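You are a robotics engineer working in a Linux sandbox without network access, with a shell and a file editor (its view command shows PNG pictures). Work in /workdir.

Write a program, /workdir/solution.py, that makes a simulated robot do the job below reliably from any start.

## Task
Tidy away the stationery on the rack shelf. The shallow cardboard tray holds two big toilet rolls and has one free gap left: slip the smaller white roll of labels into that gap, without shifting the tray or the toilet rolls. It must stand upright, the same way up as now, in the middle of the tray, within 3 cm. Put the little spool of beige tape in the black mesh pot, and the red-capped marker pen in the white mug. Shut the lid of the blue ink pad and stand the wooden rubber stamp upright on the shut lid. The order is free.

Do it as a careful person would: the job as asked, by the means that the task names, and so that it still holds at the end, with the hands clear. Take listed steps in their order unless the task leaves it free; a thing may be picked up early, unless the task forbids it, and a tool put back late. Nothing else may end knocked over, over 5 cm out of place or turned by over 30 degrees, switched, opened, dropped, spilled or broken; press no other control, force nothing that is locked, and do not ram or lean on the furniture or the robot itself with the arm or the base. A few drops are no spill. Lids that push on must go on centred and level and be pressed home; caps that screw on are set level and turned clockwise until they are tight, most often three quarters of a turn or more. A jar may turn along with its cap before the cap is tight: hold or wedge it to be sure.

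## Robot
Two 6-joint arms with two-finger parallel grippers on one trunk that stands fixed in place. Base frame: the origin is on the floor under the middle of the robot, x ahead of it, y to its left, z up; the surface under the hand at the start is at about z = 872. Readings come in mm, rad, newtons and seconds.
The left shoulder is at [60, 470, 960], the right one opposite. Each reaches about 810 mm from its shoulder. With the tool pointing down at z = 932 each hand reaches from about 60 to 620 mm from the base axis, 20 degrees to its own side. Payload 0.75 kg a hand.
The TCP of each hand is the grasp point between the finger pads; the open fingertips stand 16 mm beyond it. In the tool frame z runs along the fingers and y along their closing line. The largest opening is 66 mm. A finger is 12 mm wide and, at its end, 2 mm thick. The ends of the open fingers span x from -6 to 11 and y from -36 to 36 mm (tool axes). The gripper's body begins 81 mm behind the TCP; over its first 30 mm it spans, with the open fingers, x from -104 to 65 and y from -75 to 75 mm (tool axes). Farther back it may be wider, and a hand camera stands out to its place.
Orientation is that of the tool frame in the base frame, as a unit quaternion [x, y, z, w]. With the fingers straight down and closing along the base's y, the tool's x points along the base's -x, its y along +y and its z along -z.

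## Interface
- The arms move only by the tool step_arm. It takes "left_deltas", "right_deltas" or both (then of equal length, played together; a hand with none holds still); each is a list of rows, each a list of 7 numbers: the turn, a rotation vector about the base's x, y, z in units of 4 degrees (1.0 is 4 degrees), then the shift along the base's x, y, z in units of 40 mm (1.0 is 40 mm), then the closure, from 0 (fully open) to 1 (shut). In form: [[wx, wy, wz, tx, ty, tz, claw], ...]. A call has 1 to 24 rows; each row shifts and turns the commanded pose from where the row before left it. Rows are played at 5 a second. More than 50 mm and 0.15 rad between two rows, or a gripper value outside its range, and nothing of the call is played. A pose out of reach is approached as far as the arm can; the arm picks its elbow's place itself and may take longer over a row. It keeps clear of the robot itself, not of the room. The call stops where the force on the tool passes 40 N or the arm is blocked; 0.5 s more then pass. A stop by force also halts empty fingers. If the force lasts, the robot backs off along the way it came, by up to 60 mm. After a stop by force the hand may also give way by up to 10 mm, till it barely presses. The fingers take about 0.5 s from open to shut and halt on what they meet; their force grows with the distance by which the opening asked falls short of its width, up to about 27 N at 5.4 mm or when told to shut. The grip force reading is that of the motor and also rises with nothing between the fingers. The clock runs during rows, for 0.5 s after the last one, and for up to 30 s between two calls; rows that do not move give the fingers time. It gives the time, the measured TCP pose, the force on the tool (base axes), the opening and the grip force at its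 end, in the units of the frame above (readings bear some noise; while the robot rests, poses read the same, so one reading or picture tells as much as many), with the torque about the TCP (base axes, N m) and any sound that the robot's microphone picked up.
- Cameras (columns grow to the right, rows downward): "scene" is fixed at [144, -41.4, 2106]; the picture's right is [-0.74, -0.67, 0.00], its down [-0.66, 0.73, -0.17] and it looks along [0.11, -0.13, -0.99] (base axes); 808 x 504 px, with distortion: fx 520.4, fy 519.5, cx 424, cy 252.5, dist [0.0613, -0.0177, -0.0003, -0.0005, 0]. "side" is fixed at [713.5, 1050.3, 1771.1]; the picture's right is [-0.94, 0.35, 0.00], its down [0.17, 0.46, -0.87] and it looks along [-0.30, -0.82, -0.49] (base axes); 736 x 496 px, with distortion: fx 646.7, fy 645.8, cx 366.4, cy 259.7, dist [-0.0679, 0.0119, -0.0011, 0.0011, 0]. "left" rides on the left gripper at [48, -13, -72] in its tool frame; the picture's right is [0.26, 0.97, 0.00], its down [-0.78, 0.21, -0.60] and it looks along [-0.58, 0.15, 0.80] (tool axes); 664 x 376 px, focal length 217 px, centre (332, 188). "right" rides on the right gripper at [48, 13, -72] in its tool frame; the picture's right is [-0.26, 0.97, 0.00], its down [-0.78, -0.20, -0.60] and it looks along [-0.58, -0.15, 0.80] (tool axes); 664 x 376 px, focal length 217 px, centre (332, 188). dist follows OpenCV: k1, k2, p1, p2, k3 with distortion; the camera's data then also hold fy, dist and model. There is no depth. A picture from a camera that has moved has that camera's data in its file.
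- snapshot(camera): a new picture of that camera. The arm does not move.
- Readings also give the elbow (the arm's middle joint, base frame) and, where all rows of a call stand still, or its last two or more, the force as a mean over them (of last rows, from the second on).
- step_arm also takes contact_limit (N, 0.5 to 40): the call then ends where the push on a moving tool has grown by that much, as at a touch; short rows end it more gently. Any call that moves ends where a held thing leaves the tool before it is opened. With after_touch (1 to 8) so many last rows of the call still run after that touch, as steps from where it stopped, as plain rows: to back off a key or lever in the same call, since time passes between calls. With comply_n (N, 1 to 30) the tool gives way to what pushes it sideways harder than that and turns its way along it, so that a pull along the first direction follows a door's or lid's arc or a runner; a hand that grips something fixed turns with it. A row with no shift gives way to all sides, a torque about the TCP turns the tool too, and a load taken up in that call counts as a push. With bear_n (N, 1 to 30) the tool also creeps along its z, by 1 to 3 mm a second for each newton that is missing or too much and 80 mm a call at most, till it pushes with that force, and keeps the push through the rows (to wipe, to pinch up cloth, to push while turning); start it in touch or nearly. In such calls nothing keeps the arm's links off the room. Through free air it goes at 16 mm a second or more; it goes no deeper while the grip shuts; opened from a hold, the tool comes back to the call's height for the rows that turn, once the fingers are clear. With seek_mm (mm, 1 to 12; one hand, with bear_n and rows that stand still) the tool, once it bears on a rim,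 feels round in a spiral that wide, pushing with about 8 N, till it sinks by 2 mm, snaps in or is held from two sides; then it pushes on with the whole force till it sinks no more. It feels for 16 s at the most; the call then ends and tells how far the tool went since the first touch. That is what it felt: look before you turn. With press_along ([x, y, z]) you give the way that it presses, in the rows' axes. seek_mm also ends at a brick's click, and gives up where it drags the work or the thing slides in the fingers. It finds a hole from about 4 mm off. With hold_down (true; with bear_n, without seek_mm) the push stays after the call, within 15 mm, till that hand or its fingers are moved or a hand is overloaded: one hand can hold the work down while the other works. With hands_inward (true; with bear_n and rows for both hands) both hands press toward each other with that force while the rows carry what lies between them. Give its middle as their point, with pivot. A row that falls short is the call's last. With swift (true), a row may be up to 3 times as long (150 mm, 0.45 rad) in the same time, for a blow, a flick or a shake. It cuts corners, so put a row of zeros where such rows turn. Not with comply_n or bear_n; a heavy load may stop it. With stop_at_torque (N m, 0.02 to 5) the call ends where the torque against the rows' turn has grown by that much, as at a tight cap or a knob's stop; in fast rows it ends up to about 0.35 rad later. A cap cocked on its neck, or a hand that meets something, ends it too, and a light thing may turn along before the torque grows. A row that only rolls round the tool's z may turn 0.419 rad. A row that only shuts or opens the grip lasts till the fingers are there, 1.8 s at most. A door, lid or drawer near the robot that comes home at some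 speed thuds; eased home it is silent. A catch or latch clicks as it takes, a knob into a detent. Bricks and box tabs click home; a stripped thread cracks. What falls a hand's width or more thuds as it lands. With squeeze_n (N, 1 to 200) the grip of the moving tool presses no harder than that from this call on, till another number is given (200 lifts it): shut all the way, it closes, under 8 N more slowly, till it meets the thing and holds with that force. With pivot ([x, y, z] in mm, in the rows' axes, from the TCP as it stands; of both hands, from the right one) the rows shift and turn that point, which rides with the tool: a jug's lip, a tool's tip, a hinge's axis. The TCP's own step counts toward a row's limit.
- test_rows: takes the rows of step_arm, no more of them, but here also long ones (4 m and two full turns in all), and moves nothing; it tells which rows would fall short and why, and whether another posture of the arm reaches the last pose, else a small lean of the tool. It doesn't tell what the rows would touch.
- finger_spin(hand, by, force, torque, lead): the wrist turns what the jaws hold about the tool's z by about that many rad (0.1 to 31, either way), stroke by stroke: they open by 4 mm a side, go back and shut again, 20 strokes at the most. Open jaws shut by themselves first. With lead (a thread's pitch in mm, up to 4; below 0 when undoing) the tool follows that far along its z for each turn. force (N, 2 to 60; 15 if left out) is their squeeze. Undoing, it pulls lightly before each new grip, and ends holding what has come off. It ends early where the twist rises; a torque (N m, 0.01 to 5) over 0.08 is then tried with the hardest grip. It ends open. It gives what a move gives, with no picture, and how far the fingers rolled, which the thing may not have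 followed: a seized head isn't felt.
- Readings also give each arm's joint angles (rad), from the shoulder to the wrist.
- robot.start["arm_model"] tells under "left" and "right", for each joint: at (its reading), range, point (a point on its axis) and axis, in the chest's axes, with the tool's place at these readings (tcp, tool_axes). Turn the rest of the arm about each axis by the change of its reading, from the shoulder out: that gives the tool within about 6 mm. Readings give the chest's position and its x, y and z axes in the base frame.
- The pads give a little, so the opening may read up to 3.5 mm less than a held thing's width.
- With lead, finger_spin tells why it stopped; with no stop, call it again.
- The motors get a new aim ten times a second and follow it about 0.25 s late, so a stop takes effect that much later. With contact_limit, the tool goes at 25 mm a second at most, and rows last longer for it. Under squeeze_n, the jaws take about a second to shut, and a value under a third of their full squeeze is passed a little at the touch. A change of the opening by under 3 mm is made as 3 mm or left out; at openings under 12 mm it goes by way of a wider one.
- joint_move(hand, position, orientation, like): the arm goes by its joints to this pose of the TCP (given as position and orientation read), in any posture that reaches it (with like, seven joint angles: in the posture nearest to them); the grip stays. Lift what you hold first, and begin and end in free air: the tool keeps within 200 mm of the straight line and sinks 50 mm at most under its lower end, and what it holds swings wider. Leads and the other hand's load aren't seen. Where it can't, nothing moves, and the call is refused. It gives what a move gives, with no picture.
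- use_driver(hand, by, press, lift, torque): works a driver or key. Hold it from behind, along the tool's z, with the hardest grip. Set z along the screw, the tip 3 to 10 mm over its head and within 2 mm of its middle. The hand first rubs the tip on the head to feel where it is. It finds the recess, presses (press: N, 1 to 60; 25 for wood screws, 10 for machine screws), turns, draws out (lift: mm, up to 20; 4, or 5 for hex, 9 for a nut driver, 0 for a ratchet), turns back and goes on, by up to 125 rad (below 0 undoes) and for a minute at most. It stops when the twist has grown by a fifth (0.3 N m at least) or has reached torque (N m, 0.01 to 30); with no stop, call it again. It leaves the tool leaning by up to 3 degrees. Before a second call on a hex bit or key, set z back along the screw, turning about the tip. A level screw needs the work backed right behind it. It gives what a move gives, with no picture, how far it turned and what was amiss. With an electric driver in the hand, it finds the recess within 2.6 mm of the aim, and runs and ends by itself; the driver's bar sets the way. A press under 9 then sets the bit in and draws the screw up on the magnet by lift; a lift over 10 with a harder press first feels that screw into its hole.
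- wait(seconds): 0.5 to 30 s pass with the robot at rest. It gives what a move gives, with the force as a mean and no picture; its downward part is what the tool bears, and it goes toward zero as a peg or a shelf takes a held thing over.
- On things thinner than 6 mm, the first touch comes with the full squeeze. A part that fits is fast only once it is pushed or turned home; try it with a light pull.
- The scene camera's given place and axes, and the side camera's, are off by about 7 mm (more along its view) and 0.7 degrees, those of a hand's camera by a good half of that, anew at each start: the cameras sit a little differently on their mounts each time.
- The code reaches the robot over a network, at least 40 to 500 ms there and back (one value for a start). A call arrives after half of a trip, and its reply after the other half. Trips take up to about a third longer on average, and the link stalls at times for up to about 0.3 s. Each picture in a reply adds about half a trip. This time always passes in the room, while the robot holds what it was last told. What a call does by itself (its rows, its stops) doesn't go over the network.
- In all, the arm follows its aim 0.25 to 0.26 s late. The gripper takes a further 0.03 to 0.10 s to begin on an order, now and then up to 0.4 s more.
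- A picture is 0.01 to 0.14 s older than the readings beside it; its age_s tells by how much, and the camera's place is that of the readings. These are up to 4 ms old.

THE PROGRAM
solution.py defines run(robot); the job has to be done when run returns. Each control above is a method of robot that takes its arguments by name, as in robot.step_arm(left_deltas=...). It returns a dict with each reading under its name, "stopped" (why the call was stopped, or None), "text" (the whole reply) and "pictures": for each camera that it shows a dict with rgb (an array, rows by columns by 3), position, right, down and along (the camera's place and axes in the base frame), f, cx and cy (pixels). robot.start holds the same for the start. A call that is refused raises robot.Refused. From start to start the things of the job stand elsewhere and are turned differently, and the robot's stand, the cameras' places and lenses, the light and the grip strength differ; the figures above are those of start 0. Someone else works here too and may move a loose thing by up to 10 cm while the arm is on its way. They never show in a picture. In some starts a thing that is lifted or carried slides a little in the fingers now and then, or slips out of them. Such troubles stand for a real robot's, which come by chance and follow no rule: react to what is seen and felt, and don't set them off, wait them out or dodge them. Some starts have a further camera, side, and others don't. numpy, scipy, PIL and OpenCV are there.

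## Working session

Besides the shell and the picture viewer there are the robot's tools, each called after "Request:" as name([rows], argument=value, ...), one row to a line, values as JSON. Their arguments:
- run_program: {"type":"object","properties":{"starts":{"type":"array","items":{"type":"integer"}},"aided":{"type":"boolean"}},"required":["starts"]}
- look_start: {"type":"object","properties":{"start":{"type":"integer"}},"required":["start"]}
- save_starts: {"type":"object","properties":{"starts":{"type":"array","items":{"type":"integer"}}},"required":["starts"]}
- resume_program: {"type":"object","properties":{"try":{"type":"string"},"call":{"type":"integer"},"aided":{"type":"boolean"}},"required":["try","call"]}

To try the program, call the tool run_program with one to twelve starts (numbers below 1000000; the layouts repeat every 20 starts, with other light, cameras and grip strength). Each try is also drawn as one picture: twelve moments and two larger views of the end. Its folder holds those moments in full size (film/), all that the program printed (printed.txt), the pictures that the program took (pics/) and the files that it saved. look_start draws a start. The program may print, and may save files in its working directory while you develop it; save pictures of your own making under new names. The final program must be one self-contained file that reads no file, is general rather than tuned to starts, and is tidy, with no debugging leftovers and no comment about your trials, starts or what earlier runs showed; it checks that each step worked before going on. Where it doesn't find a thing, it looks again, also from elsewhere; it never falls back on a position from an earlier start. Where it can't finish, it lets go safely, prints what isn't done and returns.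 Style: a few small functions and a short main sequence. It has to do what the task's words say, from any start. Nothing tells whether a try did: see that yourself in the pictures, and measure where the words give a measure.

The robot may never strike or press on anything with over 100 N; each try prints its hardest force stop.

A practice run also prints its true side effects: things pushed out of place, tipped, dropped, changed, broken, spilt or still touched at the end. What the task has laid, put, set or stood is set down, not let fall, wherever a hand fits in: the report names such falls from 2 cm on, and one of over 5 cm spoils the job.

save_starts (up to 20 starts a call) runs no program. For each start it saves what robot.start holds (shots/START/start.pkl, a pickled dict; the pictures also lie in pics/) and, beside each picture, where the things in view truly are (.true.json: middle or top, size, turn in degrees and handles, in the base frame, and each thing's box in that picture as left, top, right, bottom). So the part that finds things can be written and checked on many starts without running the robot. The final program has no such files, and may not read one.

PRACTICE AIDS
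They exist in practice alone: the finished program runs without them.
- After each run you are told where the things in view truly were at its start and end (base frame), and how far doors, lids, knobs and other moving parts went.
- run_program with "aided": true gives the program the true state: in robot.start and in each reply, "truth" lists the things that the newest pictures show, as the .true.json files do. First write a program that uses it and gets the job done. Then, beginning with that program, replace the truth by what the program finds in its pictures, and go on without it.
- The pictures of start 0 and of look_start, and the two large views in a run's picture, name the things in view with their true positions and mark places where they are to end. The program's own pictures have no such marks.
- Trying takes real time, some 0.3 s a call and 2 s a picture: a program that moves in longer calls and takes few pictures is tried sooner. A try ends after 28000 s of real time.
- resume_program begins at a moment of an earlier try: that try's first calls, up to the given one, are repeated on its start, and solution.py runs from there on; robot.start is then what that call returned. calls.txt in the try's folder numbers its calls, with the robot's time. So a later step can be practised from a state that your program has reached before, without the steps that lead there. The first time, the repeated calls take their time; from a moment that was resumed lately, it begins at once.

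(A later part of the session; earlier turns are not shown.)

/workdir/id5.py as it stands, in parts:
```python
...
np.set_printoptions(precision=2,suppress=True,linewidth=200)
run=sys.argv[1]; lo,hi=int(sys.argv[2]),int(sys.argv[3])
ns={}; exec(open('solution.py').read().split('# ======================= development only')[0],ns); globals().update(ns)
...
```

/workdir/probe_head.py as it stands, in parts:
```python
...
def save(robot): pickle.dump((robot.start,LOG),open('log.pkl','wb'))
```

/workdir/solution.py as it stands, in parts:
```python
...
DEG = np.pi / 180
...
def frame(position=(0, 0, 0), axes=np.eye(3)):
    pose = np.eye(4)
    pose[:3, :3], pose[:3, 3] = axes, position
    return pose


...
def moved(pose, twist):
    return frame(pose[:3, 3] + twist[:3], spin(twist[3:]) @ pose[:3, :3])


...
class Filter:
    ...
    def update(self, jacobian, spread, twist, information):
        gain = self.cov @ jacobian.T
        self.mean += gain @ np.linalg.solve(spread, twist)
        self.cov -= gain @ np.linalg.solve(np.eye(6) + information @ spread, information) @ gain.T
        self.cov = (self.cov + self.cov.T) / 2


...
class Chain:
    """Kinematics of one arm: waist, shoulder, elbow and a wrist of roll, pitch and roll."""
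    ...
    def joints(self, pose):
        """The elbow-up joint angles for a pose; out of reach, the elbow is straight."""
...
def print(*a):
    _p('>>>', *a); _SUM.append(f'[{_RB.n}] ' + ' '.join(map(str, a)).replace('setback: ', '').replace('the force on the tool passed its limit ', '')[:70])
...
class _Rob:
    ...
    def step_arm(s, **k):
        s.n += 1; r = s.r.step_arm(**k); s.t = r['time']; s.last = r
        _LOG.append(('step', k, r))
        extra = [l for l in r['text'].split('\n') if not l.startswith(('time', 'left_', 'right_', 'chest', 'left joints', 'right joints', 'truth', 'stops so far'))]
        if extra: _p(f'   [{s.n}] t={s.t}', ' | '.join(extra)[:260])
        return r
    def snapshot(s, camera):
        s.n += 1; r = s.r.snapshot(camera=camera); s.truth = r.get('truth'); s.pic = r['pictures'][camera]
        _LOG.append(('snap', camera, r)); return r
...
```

```bash
cd /workdir && sed -i 's/^run=sys.argv\[1\]/RUN=sys.argv[1]/; s/{run}/{RUN}/' id5.py && python id5.py 010_start5 138 190
```

```text
305.84082461306565 300.01534960731595 199.710014771418 [[-3.05433, 3.05433], [-1.81514, 1.22173], [0.0, 0.0], [0.03491, 3.10669], [-3.05433, 3.05433], [-1.8326, 2.19911], [-3.05433, 3.05433]]
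138 3 over -226.3 max -218.2 aim [ -2.94 117.02] q [ -4.1  117.71] lag [ 0.5  1.2 -0.7 -1.   0.2  1.3] read [-4.13  0.  ] 
140 2 over -231.3 max -231.3 aim [ -2.04 118.19] q [ -3.21 118.79] lag [ 0.5  1.2 -0.6 -0.8 -0.   1.2] read [-3.21  0.  ] 
141 3 over -235.6 max -233.4 aim [ -1.2 119.2] q [ -2.26 119.6 ] lag [ 0.4  1.1 -0.4 -0.8 -0.3  1.1] read [-2.29  0.  ] 
142 3 over -239.2 max -237.4 aim [ -0.77 120.05] q [ -1.83 120.42] lag [ 0.3  1.1 -0.4 -1.  -0.3  1.4] read [-1.78  0.  ] 
144 2 over -239.2 max -239.2 aim [ -0.77 120.05] q [ -1.85 120.64] lag [ 0.4  1.1 -0.6 -0.9  0.2  1.2] read [-1.78  0.  ] 
145 5 over -229.8 max -229.8 aim [ -3.8  117.84] q [ -3.36 119.31] lag [ 0.5 -0.4 -1.5 -1.   0.4  1.1] read [-3.32  0.  ] 
147 7 over -168.0 max -168.0 aim [ -9.34 102.45] q [ -8.53 103.36] lag [ 0.5 -0.8 -0.9 -1.1 -0.   1.2] read [-8.59  0.  ] 
148 13 over 3.7 max 3.7 aim [39.74 32.35] q [38.62 35.36] lag [ 0.1  1.1 -3.   0.1  1.4  0.4] read [38.62  0.  ] 
150 5 over 0.5 max 0.7 aim [39.61 35.48] q [38.71 37.57] lag [ 0.   0.9 -2.1 -0.4  1.1  0.1] read [38.9  0. ] 
151 4 over 1.0 max 1.9 aim [37.46 35.02] q [38.99 36.92] lag [ 0.2 -1.5 -1.9  0.1  0.9  0.2] read [39.02  0.  ] 
153 6 over 0.1 max 0.6 aim [42.42 35.8 ] q [40.95 38.76] lag [-0.1  1.5 -3.   0.1  1.7  0.1] read [40.91  0.  ] 
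154 3 over 2.6 max 2.9 aim [43.55 33.48] q [42.69 36.07] lag [-0.1  0.9 -2.6 -0.   1.3 -0.3] read [42.63  0.  ] 
155 3 over 0.9 max 1.0 aim [40.47 35.06] q [41.82 37.3 ] lag [ 0.1 -1.4 -2.2  0.2  1.6 -0.3] read [41.83  0.  ] 
157 5 over 1.8 max 1.8 aim [45.97 34.29] q [44.47 37.48] lag [ 0.2  1.5 -3.2  0.   1.8  0.1] read [44.29  0.  ] 
158 2 over 2.4 max 2.4 aim [46.69 33.68] q [44.89 37.91] lag [ 0.1  1.8 -4.2  0.2  2.3 -0.3] read [44.92  0.  ] 
159 2 over 3.6 max 3.6 aim [47.04 32.54] q [45.23 37.04] lag [-0.1  1.8 -4.5  0.3  2.4 -0.4] read [45.32  0.  ] 
161 4 over 2.8 max 2.8 aim [49.43 33.33] q [47.62 37.05] lag [-0.2  1.8 -3.7  0.1  1.9 -0.3] read [47.5  0. ] 
163 7 over 4.1 max 4.1 aim [38.87 31.99] q [40.61 34.13] lag [ 0.1 -1.7 -2.1 -0.2  1.   0.1] read [40.51  0.  ] 
164 4 over 0.8 max 0.8 aim [36.83 35.22] q [38.39 36.97] lag [ 0.3 -1.6 -1.8  0.   0.6  0.5] read [38.27  0.  ] 
166 4 over -0.4 max -0.0 aim [39.13 36.28] q [38.87 37.57] lag [-0.   0.3 -1.3 -0.3  0.6  0.1] read [38.67  0.  ] 
167 4 over -0.0 max 0.9 aim [36.83 35.93] q [38.62 37.52] lag [-0.1 -1.8 -1.6 -0.2  0.6  0.3] read [38.67  0.  ] 
169 6 over -0.7 max -0.3 aim [41.94 36.56] q [40.47 39.52] lag [-0.1  1.5 -3.   0.4  2.1 -0.2] read [40.51  0.  ] 
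170 3 over 2.5 max 2.8 aim [43.47 33.62] q [42.04 37.33] lag [-0.1  1.4 -3.7  0.2  2.  -0.3] read [42.  0.] 
171 3 over 2.5 max 2.8 aim [41.   33.62] q [42.06 36.04] lag [ 0.1 -1.1 -2.4 -0.4  1.2  0.4] read [42.  0.] 
172 3 over 0.8 max 0.8 aim [37.55 35.21] q [38.97 37.12] lag [ 0.1 -1.4 -1.9 -0.3  1.1  0.1] read [39.02  0.  ] 
173 4 over 0.8 max 0.8 aim [37.56 35.2 ] q [38.19 37.75] lag [ 0.1 -0.6 -2.6  0.2  1.3  0.5] read [38.1  0. ] 
175 4 over 0.1 max 0.5 aim [39.37 35.81] q [38.16 38.78] lag [ 0.   1.2 -3.  -0.2  1.8 -0.4] read [38.22  0.  ] 
176 4 over 1.8 max 2.7 aim [37.78 34.24] q [38.71 36.79] lag [ 0.2 -0.9 -2.5 -0.2  1.1  0. ] read [38.67  0.  ] 
177 4 over 1.1 max 1.3 aim [40.02 34.95] q [38.93 37.72] lag [ 0.3  1.1 -2.8 -0.1  1.6  0.3] read [38.79  0.  ] 
178 4 over 1.5 max 2.5 aim [37.61 34.51] q [39.11 36.22] lag [ 0.1 -1.5 -1.7  0.3  0.9 -0.1] read [39.02  0.  ] 
180 6 over 0.0 max 0.4 aim [42.55 35.89] q [41.36 38.68] lag [-0.   1.2 -2.8 -0.2  1.6  0.1] read [41.31  0.  ] 
181 3 over 2.3 max 2.5 aim [41.15 33.74] q [41.66 36.65] lag [ 0.2 -0.5 -2.9 -0.1  1.6  0.3] read [41.48  0.  ] 
182 3 over 1.2 max 1.2 aim [38.04 34.83] q [39.51 37.06] lag [ 0.1 -1.5 -2.2 -0.   1.3 -0.2] read [39.48  0.  ] 
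183 4 over 0.9 max 1.1 aim [36.86 35.12] q [38.05 37.49] lag [ 0.1 -1.2 -2.4  0.3  1.4  0.4] read [37.99  0.  ] 
185 4 over -0.0 max 0.3 aim [39.37 35.94] q [38.1  38.94] lag [-0.1  1.3 -3.  -0.2  1.7 -0.1] read [38.1  0. ] 
186 4 over 1.8 max 2.8 aim [37.86 34.23] q [38.9  36.72] lag [-0.1 -1.  -2.5  0.1  1.3  0.1] read [38.79  0.  ] 
187 4 over 0.9 max 1.2 aim [38.59 35.06] q [38.68 37.97] lag [-0.1 -0.1 -2.9  0.2  1.7 -0.2] read [38.62  0.  ] 
188 4 over 1.6 max 2.6 aim [37.77 34.44] q [38.63 37.34] lag [-0.  -0.9 -2.9 -0.3  1.5  0. ] read [38.62  0.  ] 
190 13 over -166.1 max -5.6 aim [ -9.11 101.95] q [ -8.25 102.25] lag [ 0.4 -0.9 -0.3 -0.9 -0.   0.7] read [-8.31  0.  ] 
```

```bash
cd /workdir && cat > id6.py <<'EOF'
import pickle,sys,glob,numpy as np
np.set_printoptions(precision=2,suppress=True,linewidth=200)
ns={}; exec(open('solution.py').read().split('# ======================= development only')[0],ns); globals().update(ns)
D=[]
for f in sorted(glob.glob('runs/009*/log.pkl')+glob.glob('runs/010*/log.pkl')):
    if '009_start2' in f: continue
    st,L=pickle.load(open(f,'rb'))
    for side in ('right','left'):
        ch=Chain(st['arm_model'][side],np.array(st['chest position']))
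        P=lambda r: frame(r[side+'_position'],Rotation.from_quat(r[side+'_orientation']).as_matrix())
        aim=P(st); q0=ch.joints(aim); qa0=q0
        for n,(k,a,r) in enumerate(L,1):
            if k!='step' or side+'_deltas' not in a: continue
            for row in a[side+'_deltas']:
                aim=moved(aim,np.r_[np.array(row[3:6])*40,np.array(row[:3])*4*DEG])
            if r['stopped'] or 'reach' in r['text']: 
                print(f,n,'reset',r['stopped'] is not None); break
            qa=ch.joints(aim); q=ch.joints(P(r))
            D.append(np.r_[np.degrees(qa),np.degrees(q),np.degrees(q-q0),np.degrees(qa-qa0),len(a[side+'_deltas'])]); q0=q; qa0=qa
D=np.array(D); np.save('my/lag.npy',D)
for lo,hi in ((28,33),(33,35),(35,37),(37,40),(40,45),(45,52),(52,60),(60,75),(75,90),(90,110),(110,150)):
    m=(D[:,2]>=lo)&(D[:,2]<hi); out=[]
    for j in (1,2):
        lag=D[:,j]-D[:,6+j]
        for s in (-1,1):
            k=m&(D[:,12+j]*s>0.3); out.append('%5.2f±%.2f(%3d)'%(np.median(lag[k]),lag[k].std(),k.sum()) if k.any() else ' '*15)
    print(lo,hi,' '.join(out))
EOF
python id6.py 2>&1 | tail -20
```

```text
runs/009_start3/log.pkl 94 reset True
runs/010_start2/log.pkl 34 reset True
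runs/010_start8/log.pkl 73 reset True
28 33 -1.43±0.44( 28)  1.30±0.81( 53) -2.92±1.00( 77) -2.74±1.73(  4)
33 35 -1.53±0.67( 76)  0.98±0.99(154) -2.04±1.05(168) -2.55±0.82( 93)
35 37 -1.88±0.84( 62)  0.57±0.91( 86) -1.11±1.13( 44) -1.69±1.11(131)
37 40 -2.39±0.41( 18)  0.54±0.77( 26) -1.57±1.08( 28) -0.57±1.19( 29)
40 45 -1.82±0.27(  7)  0.34±0.46( 32) -1.26±0.85( 26) -1.36±0.73( 23)
45 52 -2.12±0.56( 11)  0.56±0.24( 14) -1.34±0.66( 16) -0.53±0.65( 14)
52 60 -2.59±1.07( 21)  0.29±0.29( 25) -0.82±0.85( 34)  0.20±0.87( 21)
60 75 -1.98±0.67( 41)  0.31±0.45( 40) -0.75±0.68( 57)  0.19±0.73( 35)
75 90 -1.80±0.75( 65)  0.33±0.38( 78) -0.68±0.53( 70)  0.26±0.51( 87)
90 110 -0.92±0.43(166)  0.36±0.47( 80) -0.47±0.51( 60)  0.40±0.46(190)
110 150 -0.77±0.42( 74)  0.94±0.37(164) -0.88±0.43( 54) -0.10±0.47(188)
```

```bash
cd /workdir && grep -n -B8 -A3 -m1 "no safe way to take the stamp" runs/010_start6/dbg.txt | cut -c1-170;  grep -n -B6 -m1 "no safe way to take the marker" runs/010_start6/dbg.txt | cut -c1-170; grep -n -B6 -m1 "no safe way to take the marker" runs/010_start7/dbg.txt | cut -c1-170; head -c 600 bench.py; grep -n -v "^        T" runs/010_start8/dbg.txt | sed -n '48,70p' | cut -c1-170
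```

```text
98-      plan 226.3 [0.04]
99-      plan 236.5 [-0.54]
100-      plan 236.8 [-0.54]
101-      plan 236.5 [-0.54]
102-      plan 237.3 [-0.54]
103-      plan 227.7 [0.05]
104-      plan 227.3 [-0.05]
105-      plan 226.9 [-0.05]
106:>>> setback: no safe way to take the stamp
107-[107] l3 [ 348.   24. 1041.] w66 1s: ink  .76/1.0@0 mesh .42/1.0 stam .79/.7
108-        T stam [303. -54. 911.] tilt 0/0 err [-1.4  1.6  0.1] | ink  [368.  20. 879.] tilt 0/0 err [-0.4  0.7  0. ]
109-[109] l3 [ 285.  -40. 1048.] w66 1s: toil .52/.6 ink  .75/.7@25 mesh .35/1.0 stam .79/1.0
155-[125] l3 [ 351.   24. 1036.] w66 1s: ink  .75/1.0@0 mesh .44/1.0 stam .77/.7
156-        T stam [303. -54. 911.] tilt 0/0 err [-1.2  1.4  0.3] | ink  [368.  20. 879.] tilt 0/0 err [-0.1  0.3 -0.2]
157-[127] l3 [ 283.  -43. 1045.] w66 1s: toil .50/.6 ink  .74/.7@25 stam .79/1.0 !mesh .35/1.0
158-        T stam [303. -54. 911.] tilt 0/0 err [-1.1  1.9  0.4] | ink  [368.  20. 879.] tilt 0/0 err [-0.   0.  -0.3]
159-[130] r3 [ 427. -585. 1037.] w66 1s: mug .50/1.0 mark .80/1.0
160-        T stam [303. -54. 911.] tilt 0/0 err [-1.2  1.8  0.4] | ink  [368.  20. 879.] tilt 0/0 err [-0.2 -0.  -0.3]
161:>>> setback: no safe way to take the marker pen
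149-[167] l3 [ 440.   55. 1041.] w66 1s: ink  .76/.9@0 stam .86/1.0
150-        T stam [461.  49. 928.] tilt 0/0 err [-2.2  4.4  0.4] | ink  [461.  50. 879.] tilt 0/0 err [-1.2  4.5  0. ]
151-[169] l3 [ 439.   55. 1062.] w66 1s: toil .66/.3 ink  .73/.9@0 mesh .75/.4 stam .86/1.0
152-        T stam [461.  49. 928.] tilt 0/0 err [-2.   4.   1.3] | ink  [461.  50. 879.] tilt 0/0 err [-0.8  3.8  0. ]
153-[172] r3 [ 377. -428. 1076.] w66 1s: toil .69/.9 labe .71/.3 mug .57/.6 mark .76/1.0
154-        T stam [461.  49. 928.] tilt 0/0 err [-1.9  4.1  1.3] | ink  [461.  50. 879.] tilt 0/0 err [-0.7  3.8  0. ]
155:>>> setback: no safe way to take the marker pen
from cal2 import *
from collections import defaultdict
class A:
    def __init__(s,c): s.c=c
    def camera(s): return s.c
R=defaultdict(list); TT=defaultdict(float)
known=int(sys.argv[1]); names=sys.argv[2:]
for n,o in enumerate(V):
    w,v=setup(o); arm=A(o['cam']); inv=np.linalg.inv(o['cam'])
    if not known:
        for t in w.things: t.base=None
    for k,t in enumerate(w.things):
        if k==1 or (names and t.name.split()[0] not in names): continue
        TP=[o['poses'][j] for j in ((0,1) if k==0 else (k,))]
        if k==0: b=w.rolls[1].base; w.rolls[1].base=None
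        sh=max(Outl62:[68] r3 [ 273. -159.  936.] w6 1s: tape .87/.7
64:[71] r3 [ 509.   38. 1037.] w6 1s: tape .63/.7 mesh .58/.9
66:      plan 24.0 [1.95, -0.04, 0.04, 0.73, 0.47, 32.79]
67:   [73] t=137.5 stopped in row 1 (right hand): the force on the tool passed its limit at 40 N (the readings are from after the stop); the commanded pose is now the mea
68:>>> setback: stopped in row 1 (right hand): the force on the tool passed its limit at 40 N (the readings are from after the stop); the commanded pose is now the measur
69:[75] r3 [ 506.   39. 1047.] w6 1s: tape .64/.7 mesh .57/1.0
71:      plan 24.4 [1.82, -0.03, 0.04, 1.51, 0.85, 32.36]
72:>>> setback: something holds the hand up
73:[80] r3 [ 505.   38. 1039.] w6 1s: tape .65/.7 mesh .62/.9
75:      plan 24.2 [1.99, -0.03, 0.03, 0.13, 0.25, 31.8]
76:>>> setback: something holds the hand up
77:[85] r3 [ 506.   38. 1047.] w6 1s: tape .64/.7 mesh .59/1.0
79:      plan 24.0 [2.08, -0.04, 0.03, 1.05, 0.95, 32.39]
80:>>> setback: something holds the hand up
81:   [90] settle x1 err [-1.3  0.1 -0.3] F[1. 5. 7.]
82:   [92] settle x1 err [ 0.1  0.5 -0.5] F[2. 6. 8.]
83:   [93] grip 18 -> 17.6
84:   [96] grip 66.0 -> 65.9
85:>>> setback: the tape spool has to be taken again
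86:[98] r3 [ 294. -153. 1076.] w66 1s: toil .64/.3 toil .58/1.0 ink  .70/.6@100 mug .50/.3 mesh .66/1.0 tape .92/1.0 mark .76/.6 stam .81/.8
88:      plan 33.8 [-0.24, 0.18, -0.18, 6.66, 6.77, 35.04]
89:      plan 28.2 [-0.25, 0.06, -0.06, 3.4, 2.96, 33.97]
90:      plan 47.4 [0.41, -0.07, -0.07, -0.49, 0.91, 43.74]
```

```bash
cd /workdir && grep -n -v "^        T" runs/010_start8/dbg.txt | awk -F: '$1>150' | grep -n -E "ink|plan|==|heard|setback" | sed -n '1,200p' | cut -c1-150 | awk 'NR>14 && NR<62'
```

```text
41:210:      plan 3589.3 [-1.6]
42:211:      plan 1.7 [3.14]
43:212:== stamp: left tool z [ 15. -38. -91.] q [-62.  43.  52.  -2.  60.   6.] (2s)
52:225:[241] l3 [ 440.  198. 1080.] w27 2s: stam .80/.7 toil .59/.5 mug .27/.5 mesh .55/.9 !ink  .21/.8@0
53:227:[243] l3 [ 356.  188. 1080.] w27 1s: stam .71/.7 ink  .65/.6@0 mesh .49/.5
54:229:      plan 1.6 [3.14]
66:245:[262] l3 [ 374.  152. 1073.] w66 2s: toil .62/.7 toil .57/.8 labe .43/.3 mesh .59/.9 mark .77/1.0 stam .93/1.0 !ink  .41/1.0@0
67:247:[264] l3 [ 359.  187. 1082.] w66 1s: ink  .56/1.0@0 mesh .51/1.0 stam .91/1.0
68:249:[266] l3 [ 382.  160. 1055.] w66 1s: ink  .49/.9@0 mesh .52/1.0 stam .92/1.0
70:253:      plan 6.9 [-0.74, 0.03, 0.03, -0.28, -0.04, 2.99]
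71:254:== marker pen: right tool z [ 31. -14. -94.] q [ -1. -27. 153. -13.  36.  36.] (3s)
81:269:      plan 6.3 [-0.73, 0.02, 0.03, 0.03, 0.04, 2.02]
96:290:[310] r3 [ 490.  -72. 1039.] w66 6s: ink  .61/.4@0 mesh .65/1.0
98:293:[313] l3 [ 374.  154. 1036.] w66 2s: toil .51/.8 labe .42/.3 mesh .56/.9 stam .91/1.0 !ink  .43/1.0@0
99:295:[315] l3 [ 308.  144. 1080.] w66 1s: toil .58/.8 toil .57/.8 ink  .55/1.0@0 mug .46/.3 mesh .56/.4 stam .91/1.0
100:297:[317] l3 [ 374.  152. 1039.] w66 1s: toil .67/.3 toil .51/.8 ink  .46/1.0@0 labe .41/.3 mesh .55/.9 stam .92/1.0
101:299:[319] l3 [ 371.  154. 1060.] w66 1s: toil .56/.7 toil .54/.8 ink  .47/1.0@0 labe .42/.3 mesh .58/.9 stam .93/1.0
```

```bash
cd /workdir && sed -n '172,226p' runs/010_start8/dbg.txt | cut -c1-170; ls runs/010_start8/film | head -20
```

```text
        T tape [ 539.  -22. 1041.] tilt 167/13 err [-2.4  0.5 -0.3] | mesh [533. -31. 921.] tilt 0/0 err [-3.5  1.6  0.1]
   [184] settle x2 err [ 1.2 -0.4  0.5] F[8. 7. 8.]
[185] r3 [ 532.  -27. 1038.] w6 1s: tape .75/.7 mesh .72/.3
        T tape [ 538.  -25. 1006.] tilt 172/7 err [-2.7  1.1 -0.1] | mesh [533. -31. 921.] tilt 0/0 err [-2.9  0.   0.1]
   [188] settle x3 err [0.7 0.3 2.9] F[10.  9. -2.]
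[189] r3 [ 532.  -30. 1006.] w6 1s: tape .75/.7 mesh .63/.5
        T tape [536. -28. 973.] tilt 176/4 err [-2.3  0.7  0.4] | mesh [533. -31. 921.] tilt 0/0 err [-3.  -0.2  0.1]
   [190] settle x1 err [ 0.3 -0.8  0.6] F[9. 8. 6.]
[191] r3 [532. -30. 975.] w6 1s: tape .54/.7 mesh .44/.4
        T tape [535. -30. 942.] tilt 179/1 err [-2.2  0.6  0.6] | mesh [533. -31. 921.] tilt 0/0 err [-2.8 -0.4  0.1]
   [192] settle x1 err [-0.3 -0.2  1. ] F[28. 24.  6.]
   [193] grip 18 -> 17.6
   [197] grip 66.0 -> 65.9
[199] r3 [ 486.  -74. 1037.] w66 7s: mesh .65/1.0
        T tape [524. -35. 896.] tilt 152/0 err [ 7.9  5.4 35.5] | mesh [533. -31. 921.] tilt 0/0 err [-3.2 -0.8  0.1]
      area 1700
[202] l3 [ 318.  132. 1038.] w66 1s: toil .46/.4 toil .56/.8 ink  .91/1.0@100 mesh .47/1.0 stam .68/.4
        T tape [524. -35. 896.] tilt 152/0 err [ 7.9  5.4 35.5] | mesh [533. -31. 921.] tilt 0/0 err [-1.2 -0.2  0. ]
      plan 4.3 [2.5, 0.07, -3.04]
[205] l3 [364.  96. 988.] w66 1s: ink  .83/.6@100 mesh .42/.9
        T tape [524. -35. 896.] tilt 152/0 err [ 7.9  5.4 35.5] | mesh [533. -31. 921.] tilt 0/0 err [-1.4 -0.2  0. ]
   [206] grip 0 -> 0.0
   [207] settle x1 err [ 0.8 -0.2  1. ] F[ 2. -4.  6.]
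   [211] grip 66.0 -> 65.9
[213] l3 [ 318.  130. 1040.] w66 3s: toil .46/.4 toil .56/.8 mesh .48/1.0 stam .69/.5 !ink  .00/1.0@0
        T tape [524. -35. 896.] tilt 152/0 err [ 7.9  5.4 35.5] | mesh [533. -31. 921.] tilt 0/0 err [-1.2 -0.1 -0. ]
[215] l3 [ 306.  165. 1083.] w66 2s: toil .59/.7 toil .56/.8 ink  .63/1.0@0 mark .77/1.0 stam .82/1.0
        T tape [524. -35. 896.] tilt 152/0 err [ 7.9  5.4 35.5] | mesh [533. -31. 921.] tilt 0/0 err [-0.8 -0.3  0. ]
[217] l3 [ 376.  154. 1037.] w66 2s: toil .67/.3 toil .51/.8 labe .42/.3 mesh .54/.9 mark .77/1.0 stam .88/1.0 !ink  .43/1.0@0
        T tape [524. -35. 896.] tilt 152/0 err [ 7.9  5.4 35.5] | mesh [533. -31. 921.] tilt 0/0 err [-0.7 -0.4  0.1]
[219] l3 [ 361.  188. 1047.] w66 1s: ink  .58/1.0@0 mesh .51/1.0
        T tape [524. -35. 896.] tilt 152/0 err [ 7.9  5.4 35.5] | mesh [533. -31. 921.] tilt 0/0 err [-0.5 -0.6  0.1]
[222] r3 [ 362.  -68. 1037.] w66 1s: toil .57/.8 ink  .74/.3@0 mesh .57/.6 stam .87/1.0
        T tape [524. -35. 896.] tilt 152/0 err [ 7.9  5.4 35.5] | mesh [533. -31. 921.] tilt 0/0 err [-0.6 -0.6  0.2]
[224] r3 [ 361.  -68. 1042.] w66 1s: toil .57/.8 ink  .76/.3@0 mesh .59/.6 stam .87/1.0
        T tape [524. -35. 896.] tilt 152/0 err [ 7.9  5.4 35.5] | mesh [533. -31. 921.] tilt 0/0 err [-0.6 -0.6  0.2]
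      plan 7281.9 [-0.74]
      plan 5708.6 [-1.6]
      plan 3589.3 [-1.6]
      plan 1.7 [3.14]
== stamp: left tool z [ 15. -38. -91.] q [-62.  43.  52.  -2.  60.   6.] (2s)
[228] l3 [348. -86. 993.] w66 1s: toil .44/.7 toil .51/.7 labe .50/.6 mug .35/.6 mesh .49/.6 stam .79/.7
        T stam [350. -85. 911.] tilt 0/0 err [-1.8 -0.5 -0.1] | ink  [347. 235. 879.] tilt 0/0 err [ 24.6 -63.   -0.5]
   [229] grip 56 -> 56.1
[231] l3 [350. -90. 966.] w56 1s: toil .38/.7 toil .40/.6 mug .36/.5 mesh .48/.4 stam .72/.7 !labe .40/.6
        T stam [350. -85. 911.] tilt 0/0 err [-1.9 -0.5 -0.1] | ink  [347. 235. 879.] tilt 0/0 err [ 24.4 -63.   -0.6]
   [232] settle x1 err [-0.8 -0.2  1.2] F[ 2. -7.  6.]
   [234] settle x1 err [-0.5  0.1 -0.2] F[ 0. -0.  5.]
[235] l3 [348. -88. 936.] w56 1s: toil .51/.7 mesh .47/.3 stam .77/.9
        T stam [350. -85. 911.] tilt 0/0 err [-1.9 -0.2 -0.1] | ink  [347. 235. 879.] tilt 0/0 err [ 24.3 -63.   -0.6]
   [236] grip 0 -> 27.3
[238] l3 [348. -88. 951.] w27 1s: stam .76/.7 toil .26/.4 mug .40/.4 mesh .49/.4
        T stam [349. -85. 926.] tilt 0/1 err [-1.3 -0.5 -1. ] | ink  [347. 235. 879.] tilt 0/0 err [ 24.3 -63.   -0.6]
[241] l3 [ 440.  198. 1080.] w27 2s: stam .80/.7 toil .59/.5 mug .27/.5 mesh .55/.9 !ink  .21/.8@0
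        T stam [ 443.  210. 1056.] tilt 23/23 err [-4.5  1.3  1.7] | ink  [347. 235. 879.] tilt 0/0 err [ 24.  -62.9  -0.6]
00_0s.png
01_28s.png
02_56s.png
03_81s.png
04_121s.png
05_154s.png
06_185s.png
07_251s.png
08_341s.png
09_429s.png
10_539s.png
11_648s.png
```

```bash
cd /workdir && python -c "
import cv2,numpy as np
ims=[cv2.imread(f'runs/010_start8/ov_{n}.jpg') for n in (202,205,213,215)]
cv2.imwrite('my/a.jpg',np.vstack([np.hstack(ims[:2]),np.hstack(ims[2:])]))
"; python - <<'EOF'
import pickle,numpy as np
st,L=pickle.load(open('/workdir/runs/010_start8/log.pkl','rb'))
for n in (202,205,213):
    for t in L[n-1][2]['truth']:
        if 'ink' in t['name']: print(n,t)
for n in (207,208,209,210): print(n,len(L[n-1][1]['left_deltas']),L[n-1][2]['left_position'],L[n-1][2]['left_wrist_force'],L[n-1][2]['left_joint angles'])
print(np.round(L[207][1]['left_deltas'],2)[:6])
EOF
```

```text
202 {'name': 'ink pad lid', 'centre': [346.0, 115.0, 916.0], 'handles': [[349.0, 112.0, 951.0]], 'moves': 'turns', 'axis': [0.65, 0.76, 0.0], 'pivot': [336.0, 123.0, 881.0], 'now': 100.2, 'shut_open': [0.0, 180.0]}
202 {'name': 'ink pad', 'centre': [309.0, 147.0, 879.0], 'size': [110.0, 72.0, 14.0], 'yaw': -131.0, 'tilt': 0, 'foot_top_z': [872.0, 886.0]}
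205 {'name': 'ink pad lid', 'centre': [346.0, 115.0, 916.0], 'handles': [[349.0, 112.0, 951.0]], 'moves': 'turns', 'axis': [0.65, 0.76, 0.0], 'pivot': [336.0, 123.0, 881.0], 'now': 100.2, 'shut_open': [0.0, 180.0]}
205 {'name': 'ink pad', 'centre': [309.0, 147.0, 879.0], 'size': [110.0, 72.0, 14.0], 'yaw': -131.0, 'tilt': 0, 'foot_top_z': [872.0, 886.0]}
213 {'name': 'ink pad lid', 'centre': [378.0, 169.0, 875.0], 'handles': [[394.0, 137.0, 877.0]], 'moves': 'turns', 'axis': [0.9, 0.43, 0.0], 'pivot': [363.0, 202.0, 881.0], 'now': 180.0, 'shut_open': [0.0, 180.0]}
213 {'name': 'ink pad', 'centre': [347.0, 235.0, 879.0], 'size': [110.0, 72.0, 14.0], 'yaw': -155.0, 'tilt': 0, 'foot_top_z': [872.0, 886.0]}
207 6 [366.4, 90.4, 936.6] [2.3, -4.0, 6.5] [0.895, 0.517, 0.0, 1.239, -0.01, 1.421, 0.166]
208 22 [297.3, 149.4, 899.9] [3.5, -3.1, 6.9] [0.935, 0.274, 0.0, 1.756, -0.003, 1.154, 0.204]
209 2 [296.5, 150.0, 897.8] [10.0, -13.8, -0.2] [0.935, 0.274, 0.0, 1.765, -0.003, 1.145, 0.194]
210 7 [297.8, 149.8, 1011.5] [-1.0, 0.1, -9.1] [0.934, 0.169, 0.0, 1.517, -0.003, 1.497, 0.199]
[[ 0.1   0.1   0.08 -0.05  0.01 -0.03  1.  ]
 [-0.47 -0.37 -0.04 -0.09  0.03  0.55  1.  ]
 [-0.01 -0.01 -0.   -0.09  0.08  0.07  1.  ]
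 [ 0.    0.   -0.   -0.1   0.09  0.05  1.  ]
 [ 0.    0.   -0.   -0.11  0.09  0.04  1.  ]
 [ 0.    0.   -0.   -0.11  0.1   0.02  1.  ]]
```

View /workdir/my/a.jpg

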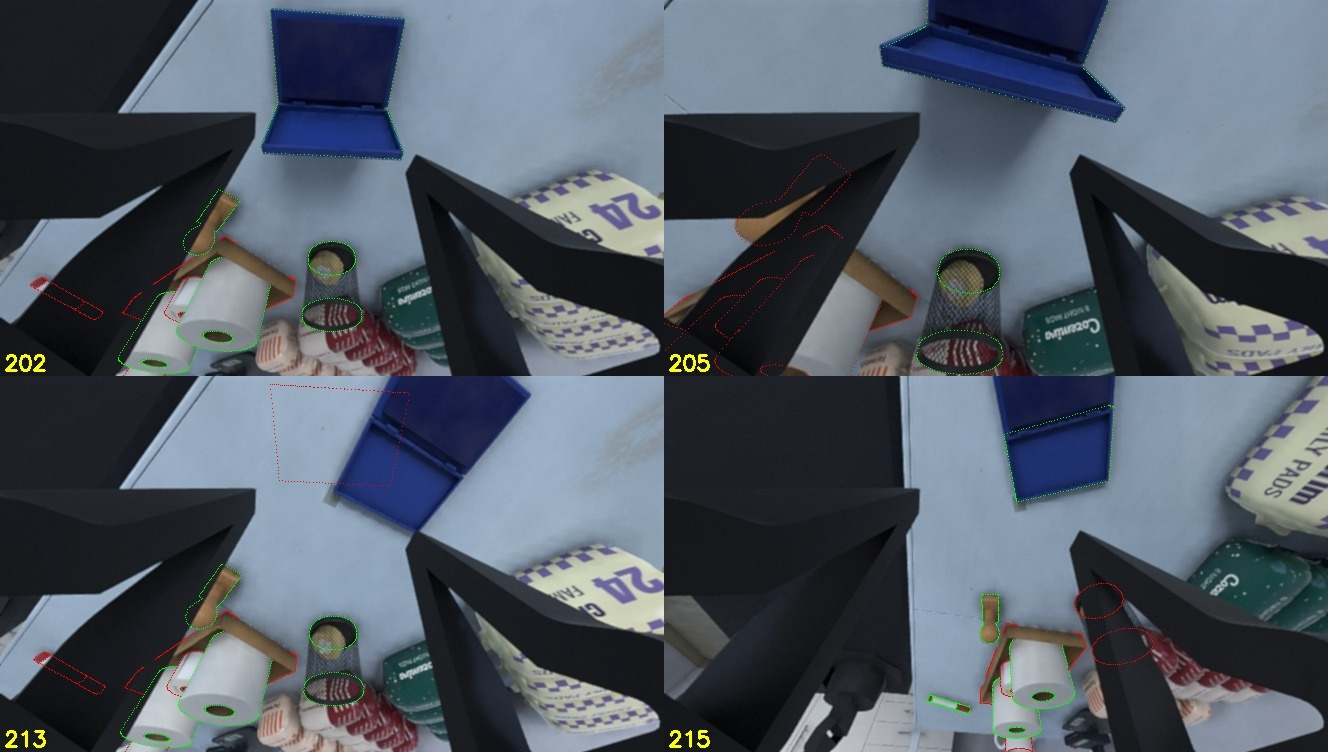

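```bash
cd /workdir && sed -n '204,211p' runs/010_start8/calls.txt | cut -c1-140; python - <<'EOF'
import pickle,numpy as np
st,L=pickle.load(open('/workdir/runs/010_start8/log.pkl','rb'))
calls=[np.round(L[n-1][1]['left_deltas'],4).tolist() for n in (206,207,208,209)]
open('solution.py','w').write(f'''CALLS={calls}
def run(robot):
    def show(tag):
        r=robot.snapshot(camera='scene'); r2=robot.snapshot(camera='left')
        T={{t['name']:t for t in r['truth']+r2['truth']}}
        print(tag,T['ink pad']['centre'],T['ink pad']['yaw'],T.get('ink pad lid',{{}}).get('now'),end='; ')
    show('start')
    for i,rows in enumerate(CALLS):
        for k in range(0,len(rows),6):
            robot.step_arm(left_deltas=rows[k:k+6]); show((i,k))
''')
EOF
```

```text
204 439.2 s step_arm
205 439.3 s snapshot
206 441.0 s step_arm
207 442.8 s step_arm
208 447.9 s step_arm
209 448.9 s step_arm
210 451.0 s step_arm
211 452.4 s step_arm
```

Request:
resume_program(try="010_start8", call=205, aided=true)

```text
start 8: the program ran to its end; ended at 454 s after 23 calls; force stops 1, the hardest at 40 N; side effects: none; picture: runs/011_start8/film.png
truly, at the start (base frame, mm): label roll middle [299.0, -302.0, 898.0], turned 140.0 degrees; delivery tray top [470.0, -280.0, 876.0], turned -90.0 degrees; tape roll on its spool middle [275.0, -158.0, 893.0], turned 0.0 degrees; pen pot middle [533.0, -31.0, 921.0], turned -104.0 degrees; marker pen middle [313.0, -517.0, 881.0], turned -25.0 degrees; mug middle [516.0, -576.0, 919.0], turned -149.0 degrees; ink pad lid middle [346.0, 115.0, 916.0], turned to 100.2 degrees (shut 0.0, open 180.0); rubber stamp middle [350.0, -85.0, 911.0], turned -79.0 degrees; ink pad middle [309.0, 147.0, 879.0], turned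 -131.0 degrees; toilet roll middle [470.0, -370.0, 925.0], turned -90.0 degrees; toilet roll middle [470.0, -190.0, 925.0], turned -90.0 degrees; cardboard tray middle [470.0, -280.0, 887.0], turned -90.0 degrees; day pad pack middle [660.0, -281.0, 914.0], turned -87.0 degrees; family pad pack middle [619.0, 255.0, 924.0], turned -93.0 degrees
truly, at the end (base frame, mm): label roll middle [447.0, -278.0, 902.0], turned -46.0 degrees; tape roll on its spool middle [524.0, -35.0, 896.0], turned -20.0 degrees; pen pot middle [533.0, -31.0, 921.0], turned -104.0 degrees; marker pen middle [313.0, -517.0, 881.0], turned -25.0 degrees; mug middle [516.0, -576.0, 919.0], turned -149.0 degrees; ink pad lid middle [378.0, 169.0, 875.0], turned to 180.0 degrees (shut 0.0, open 180.0); rubber stamp middle [350.0, -85.0, 911.0], turned -78.0 degrees; ink pad middle [347.0, 235.0, 879.0], turned -155.0 degrees; toilet roll middle [470.0, -370.0, 925.0], turned -90.0 degrees; family pad pack middle [619.0, 255.0, 924.0], turned -93.0 degrees; cardboard tray middle [470.0, -280.0, 887.0], turned -90.0 degrees; toilet roll middle [470.0, -190.0, 925.0], turned -90.0 degrees; night pad pack middle [675.0, 58.0, 912.0], turned -87.0 degrees; family pad pack middle [701.0, 256.0, 924.0], turned -92.0 degrees
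truly, parts that move: ink pad lid turns from 0 (shut) to 180 (open) degrees: 100.2 at the start, 100.2 to 180 on the way, 180 at the end; bench scale tare button slides from 0 (shut) to 2 (open) mm: -0 at the start, -0 to -0 on the way, -0 at the end; soap pump slides from 0 (shut) to 13 (open) mm: -0 at the start, -0 to -0 on the way, -0 at the end
start [309.0, 147.0, 879.0] -131.0 100.2; (0, 0) [309.0, 147.0, 879.0] -131.0 100.2; (1, 0) [332.0, 200.0, 879.0] -145.0 103.0; (2, 0) [347.0, 235.0, 879.0] -155.0 180.0; (2, 6) [347.0, 235.0, 879.0] -155.0 180.0; (2, 12) [347.0, 235.0, 879.0] -155.0 180.0; (2, 18) [347.0, 235.0, 879.0] -155.0 180.0; (3, 0) [347.0, 235.0, 879.0] -155.0 180.0;
```

```bash
cd /workdir && printf 'def run(robot):\n    pass\n' > solution.py; sed -n '228,246p' runs/010_start8/dbg.txt | cut -c1-150
```

```text
        T stam [ 352.  196. 1054.] tilt 24/24 err [-5.3  1.   4.9] | ink  [347. 235. 879.] tilt 0/0 err [ 25.2 -61.4  -0.6]
      plan 1.6 [3.14]
   [245] settle x1 err [ 0.1 -0.2 -0.6] F[-17.  11.  -9.]
[246] l3 [ 370.  172. 1062.] w27 1s: stam .75/.7 mesh .60/.6
        T stam [ 375.  173. 1036.] tilt 0/1 err [-2.7  1.6  1.2] | ink  [347. 235. 879.] tilt 0/0 err [ 25.  -61.5  -0.6]
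   [248] settle x2 err [-0.6 -0.1 -1. ] F[-4.  4.  1.]
[249] l3 [ 367.  171. 1024.] w27 1s: stam .78/.7 mesh .57/.3
        T stam [372. 172. 998.] tilt 2/1 err [-1.8  2.5  1.6] | ink  [347. 235. 879.] tilt 0/0 err [ 25.  -61.4  -0.6]
   [250] settle x1 err [ 0.6 -0.4  1.1] F[ 3. -2.  6.]
[251] l3 [369. 170. 992.] w27 1s: stam .78/.7
        T stam [373. 172. 966.] tilt 1/0 err [-1.3  1.2  1.1] | ink  [347. 235. 879.] tilt 0/0 err [ 25.  -61.4  -0.6]
   [252] settle x1 err [ 1.1 -1.  -0.8] F[ 2. -2.  6.]
[253] l3 [369. 169. 961.] w27 1s: stam .82/.7
        T stam [374. 171. 935.] tilt 1/1 err [-1.3  1.8  1.6] | ink  [347. 235. 879.] tilt 0/0 err [ 25.  -61.4  -0.6]
   [256] settle x3 err [ 0.   0.3 -0.4] F[ 0.  1. -8.]
   [257] grip 43 -> 43.3
   [260] grip 66.0 -> 65.9
[262] l3 [ 374.  152. 1073.] w66 2s: toil .62/.7 toil .57/.8 labe .43/.3 mesh .59/.9 mark .77/1.0 stam .93/1.0 !ink  .41/1.0@0
        T stam [373. 170. 914.] tilt 0/1 err [-3.8  1.8 11.6] | ink  [347. 235. 879.] tilt 0/0 err [ 25.6 -61.6  -0.6]
```

Request:
resume_program(try="010_start8", call=243)

```text
start 8: the program ran to its end; ended at 511 s after 0 calls; force stops 0; side effects: stamp is still touched; picture: runs/012_start8/film.png
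truly, at the start (base frame, mm): label roll middle [299.0, -302.0, 898.0], turned 140.0 degrees; delivery tray top [470.0, -280.0, 876.0], turned -90.0 degrees; tape roll on its spool middle [275.0, -158.0, 893.0], turned 0.0 degrees; pen pot middle [533.0, -31.0, 921.0], turned -104.0 degrees; marker pen middle [313.0, -517.0, 881.0], turned -25.0 degrees; mug middle [516.0, -576.0, 919.0], turned -149.0 degrees; ink pad lid middle [346.0, 115.0, 916.0], turned to 100.2 degrees (shut 0.0, open 180.0); rubber stamp middle [350.0, -85.0, 911.0], turned -79.0 degrees; ink pad middle [309.0, 147.0, 879.0], turned -131.0 degrees; toilet roll middle [470.0, -370.0, 925.0], turned -90.0 degrees; toilet roll middle [470.0, -190.0, 925.0], turned -90.0 degrees; cardboard tray middle [470.0, -280.0, 887.0], turned -90.0 degrees; day pad pack middle [660.0, -281.0, 914.0], turned -87.0 degrees; family pad pack middle [619.0, 255.0, 924.0], turned -93.0 degrees
truly, at the end (base frame, mm): label roll middle [447.0, -278.0, 902.0], turned -46.0 degrees; tape roll on its spool middle [524.0, -35.0, 896.0], turned -20.0 degrees; pen pot middle [533.0, -31.0, 921.0], turned -104.0 degrees; marker pen middle [313.0, -517.0, 881.0], turned -25.0 degrees; mug middle [516.0, -576.0, 919.0], turned -149.0 degrees; ink pad lid middle [378.0, 169.0, 875.0], turned to 180.0 degrees (shut 0.0, open 180.0); rubber stamp middle [353.0, 196.0, 1053.0], turned -54.0 degrees; ink pad middle [347.0, 235.0, 879.0], turned -155.0 degrees; family pad pack middle [619.0, 255.0, 924.0], turned -93.0 degrees; toilet roll middle [470.0, -370.0, 925.0], turned -90.0 degrees; night pad pack middle [675.0, 58.0, 912.0], turned -87.0 degrees; family pad pack middle [701.0, 256.0, 924.0], turned -92.0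 degrees; cardboard tray middle [470.0, -280.0, 887.0], turned -90.0 degrees; toilet roll middle [470.0, -190.0, 925.0], turned -90.0 degrees; night pad pack middle [741.0, 49.0, 912.0], turned -89.0 degrees
truly, parts that move: ink pad lid turns from 0 (shut) to 180 (open) degrees: 100.2 at the start, 100.2 to 180 on the way, 180 at the end
```

Request:
resume_program(try="010_start8", call=262)

```text
start 8: the program ran to its end; ended at 536 s after 0 calls; force stops 0; side effects: ink pad was pushed out of place; picture: runs/013_start8/film.png
truly, at the start (base frame, mm): label roll middle [299.0, -302.0, 898.0], turned 140.0 degrees; delivery tray top [470.0, -280.0, 876.0], turned -90.0 degrees; tape roll on its spool middle [275.0, -158.0, 893.0], turned 0.0 degrees; pen pot middle [533.0, -31.0, 921.0], turned -104.0 degrees; marker pen middle [313.0, -517.0, 881.0], turned -25.0 degrees; mug middle [516.0, -576.0, 919.0], turned -149.0 degrees; ink pad lid middle [346.0, 115.0, 916.0], turned to 100.2 degrees (shut 0.0, open 180.0); rubber stamp middle [350.0, -85.0, 911.0], turned -79.0 degrees; ink pad middle [309.0, 147.0, 879.0], turned -131.0 degrees; toilet roll middle [470.0, -370.0, 925.0], turned -90.0 degrees; toilet roll middle [470.0, -190.0, 925.0], turned -90.0 degrees; cardboard tray middle [470.0, -280.0, 887.0], turned -90.0 degrees; day pad pack middle [660.0, -281.0, 914.0], turned -87.0 degrees; family pad pack middle [619.0, 255.0, 924.0], turned -93.0 degrees
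truly, at the end (base frame, mm): label roll middle [447.0, -278.0, 902.0], turned -46.0 degrees; tape roll on its spool middle [524.0, -35.0, 896.0], turned -20.0 degrees; pen pot middle [533.0, -31.0, 921.0], turned -104.0 degrees; marker pen middle [313.0, -517.0, 881.0], turned -25.0 degrees; mug middle [516.0, -576.0, 919.0], turned -149.0 degrees; ink pad lid middle [378.0, 170.0, 874.0], turned to 180.0 degrees (shut 0.0, open 180.0); rubber stamp middle [373.0, 168.0, 914.0], turned -151.0 degrees; ink pad middle [347.0, 235.0, 879.0], turned -155.0 degrees; family pad pack middle [619.0, 255.0, 924.0], turned -93.0 degrees; toilet roll middle [470.0, -370.0, 925.0], turned -90.0 degrees; night pad pack middle [675.0, 58.0, 912.0], turned -87.0 degrees; family pad pack middle [701.0, 256.0, 924.0], turned -92.0 degrees; cardboard tray middle [470.0, -280.0, 887.0], turned -90.0 degrees; toilet roll middle [470.0, -190.0, 925.0], turned -90.0 degrees; night pad pack middle [741.0, 49.0, 912.0], turned -89.0 degrees; long pad pack middle [659.0, -137.0, 913.0], turned -92.0 degrees
truly, parts that move: ink pad lid turns from 0 (shut) to 180 (open) degrees: 100.2 at the start, 100.2 to 180 on the way, 180 at the end
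```

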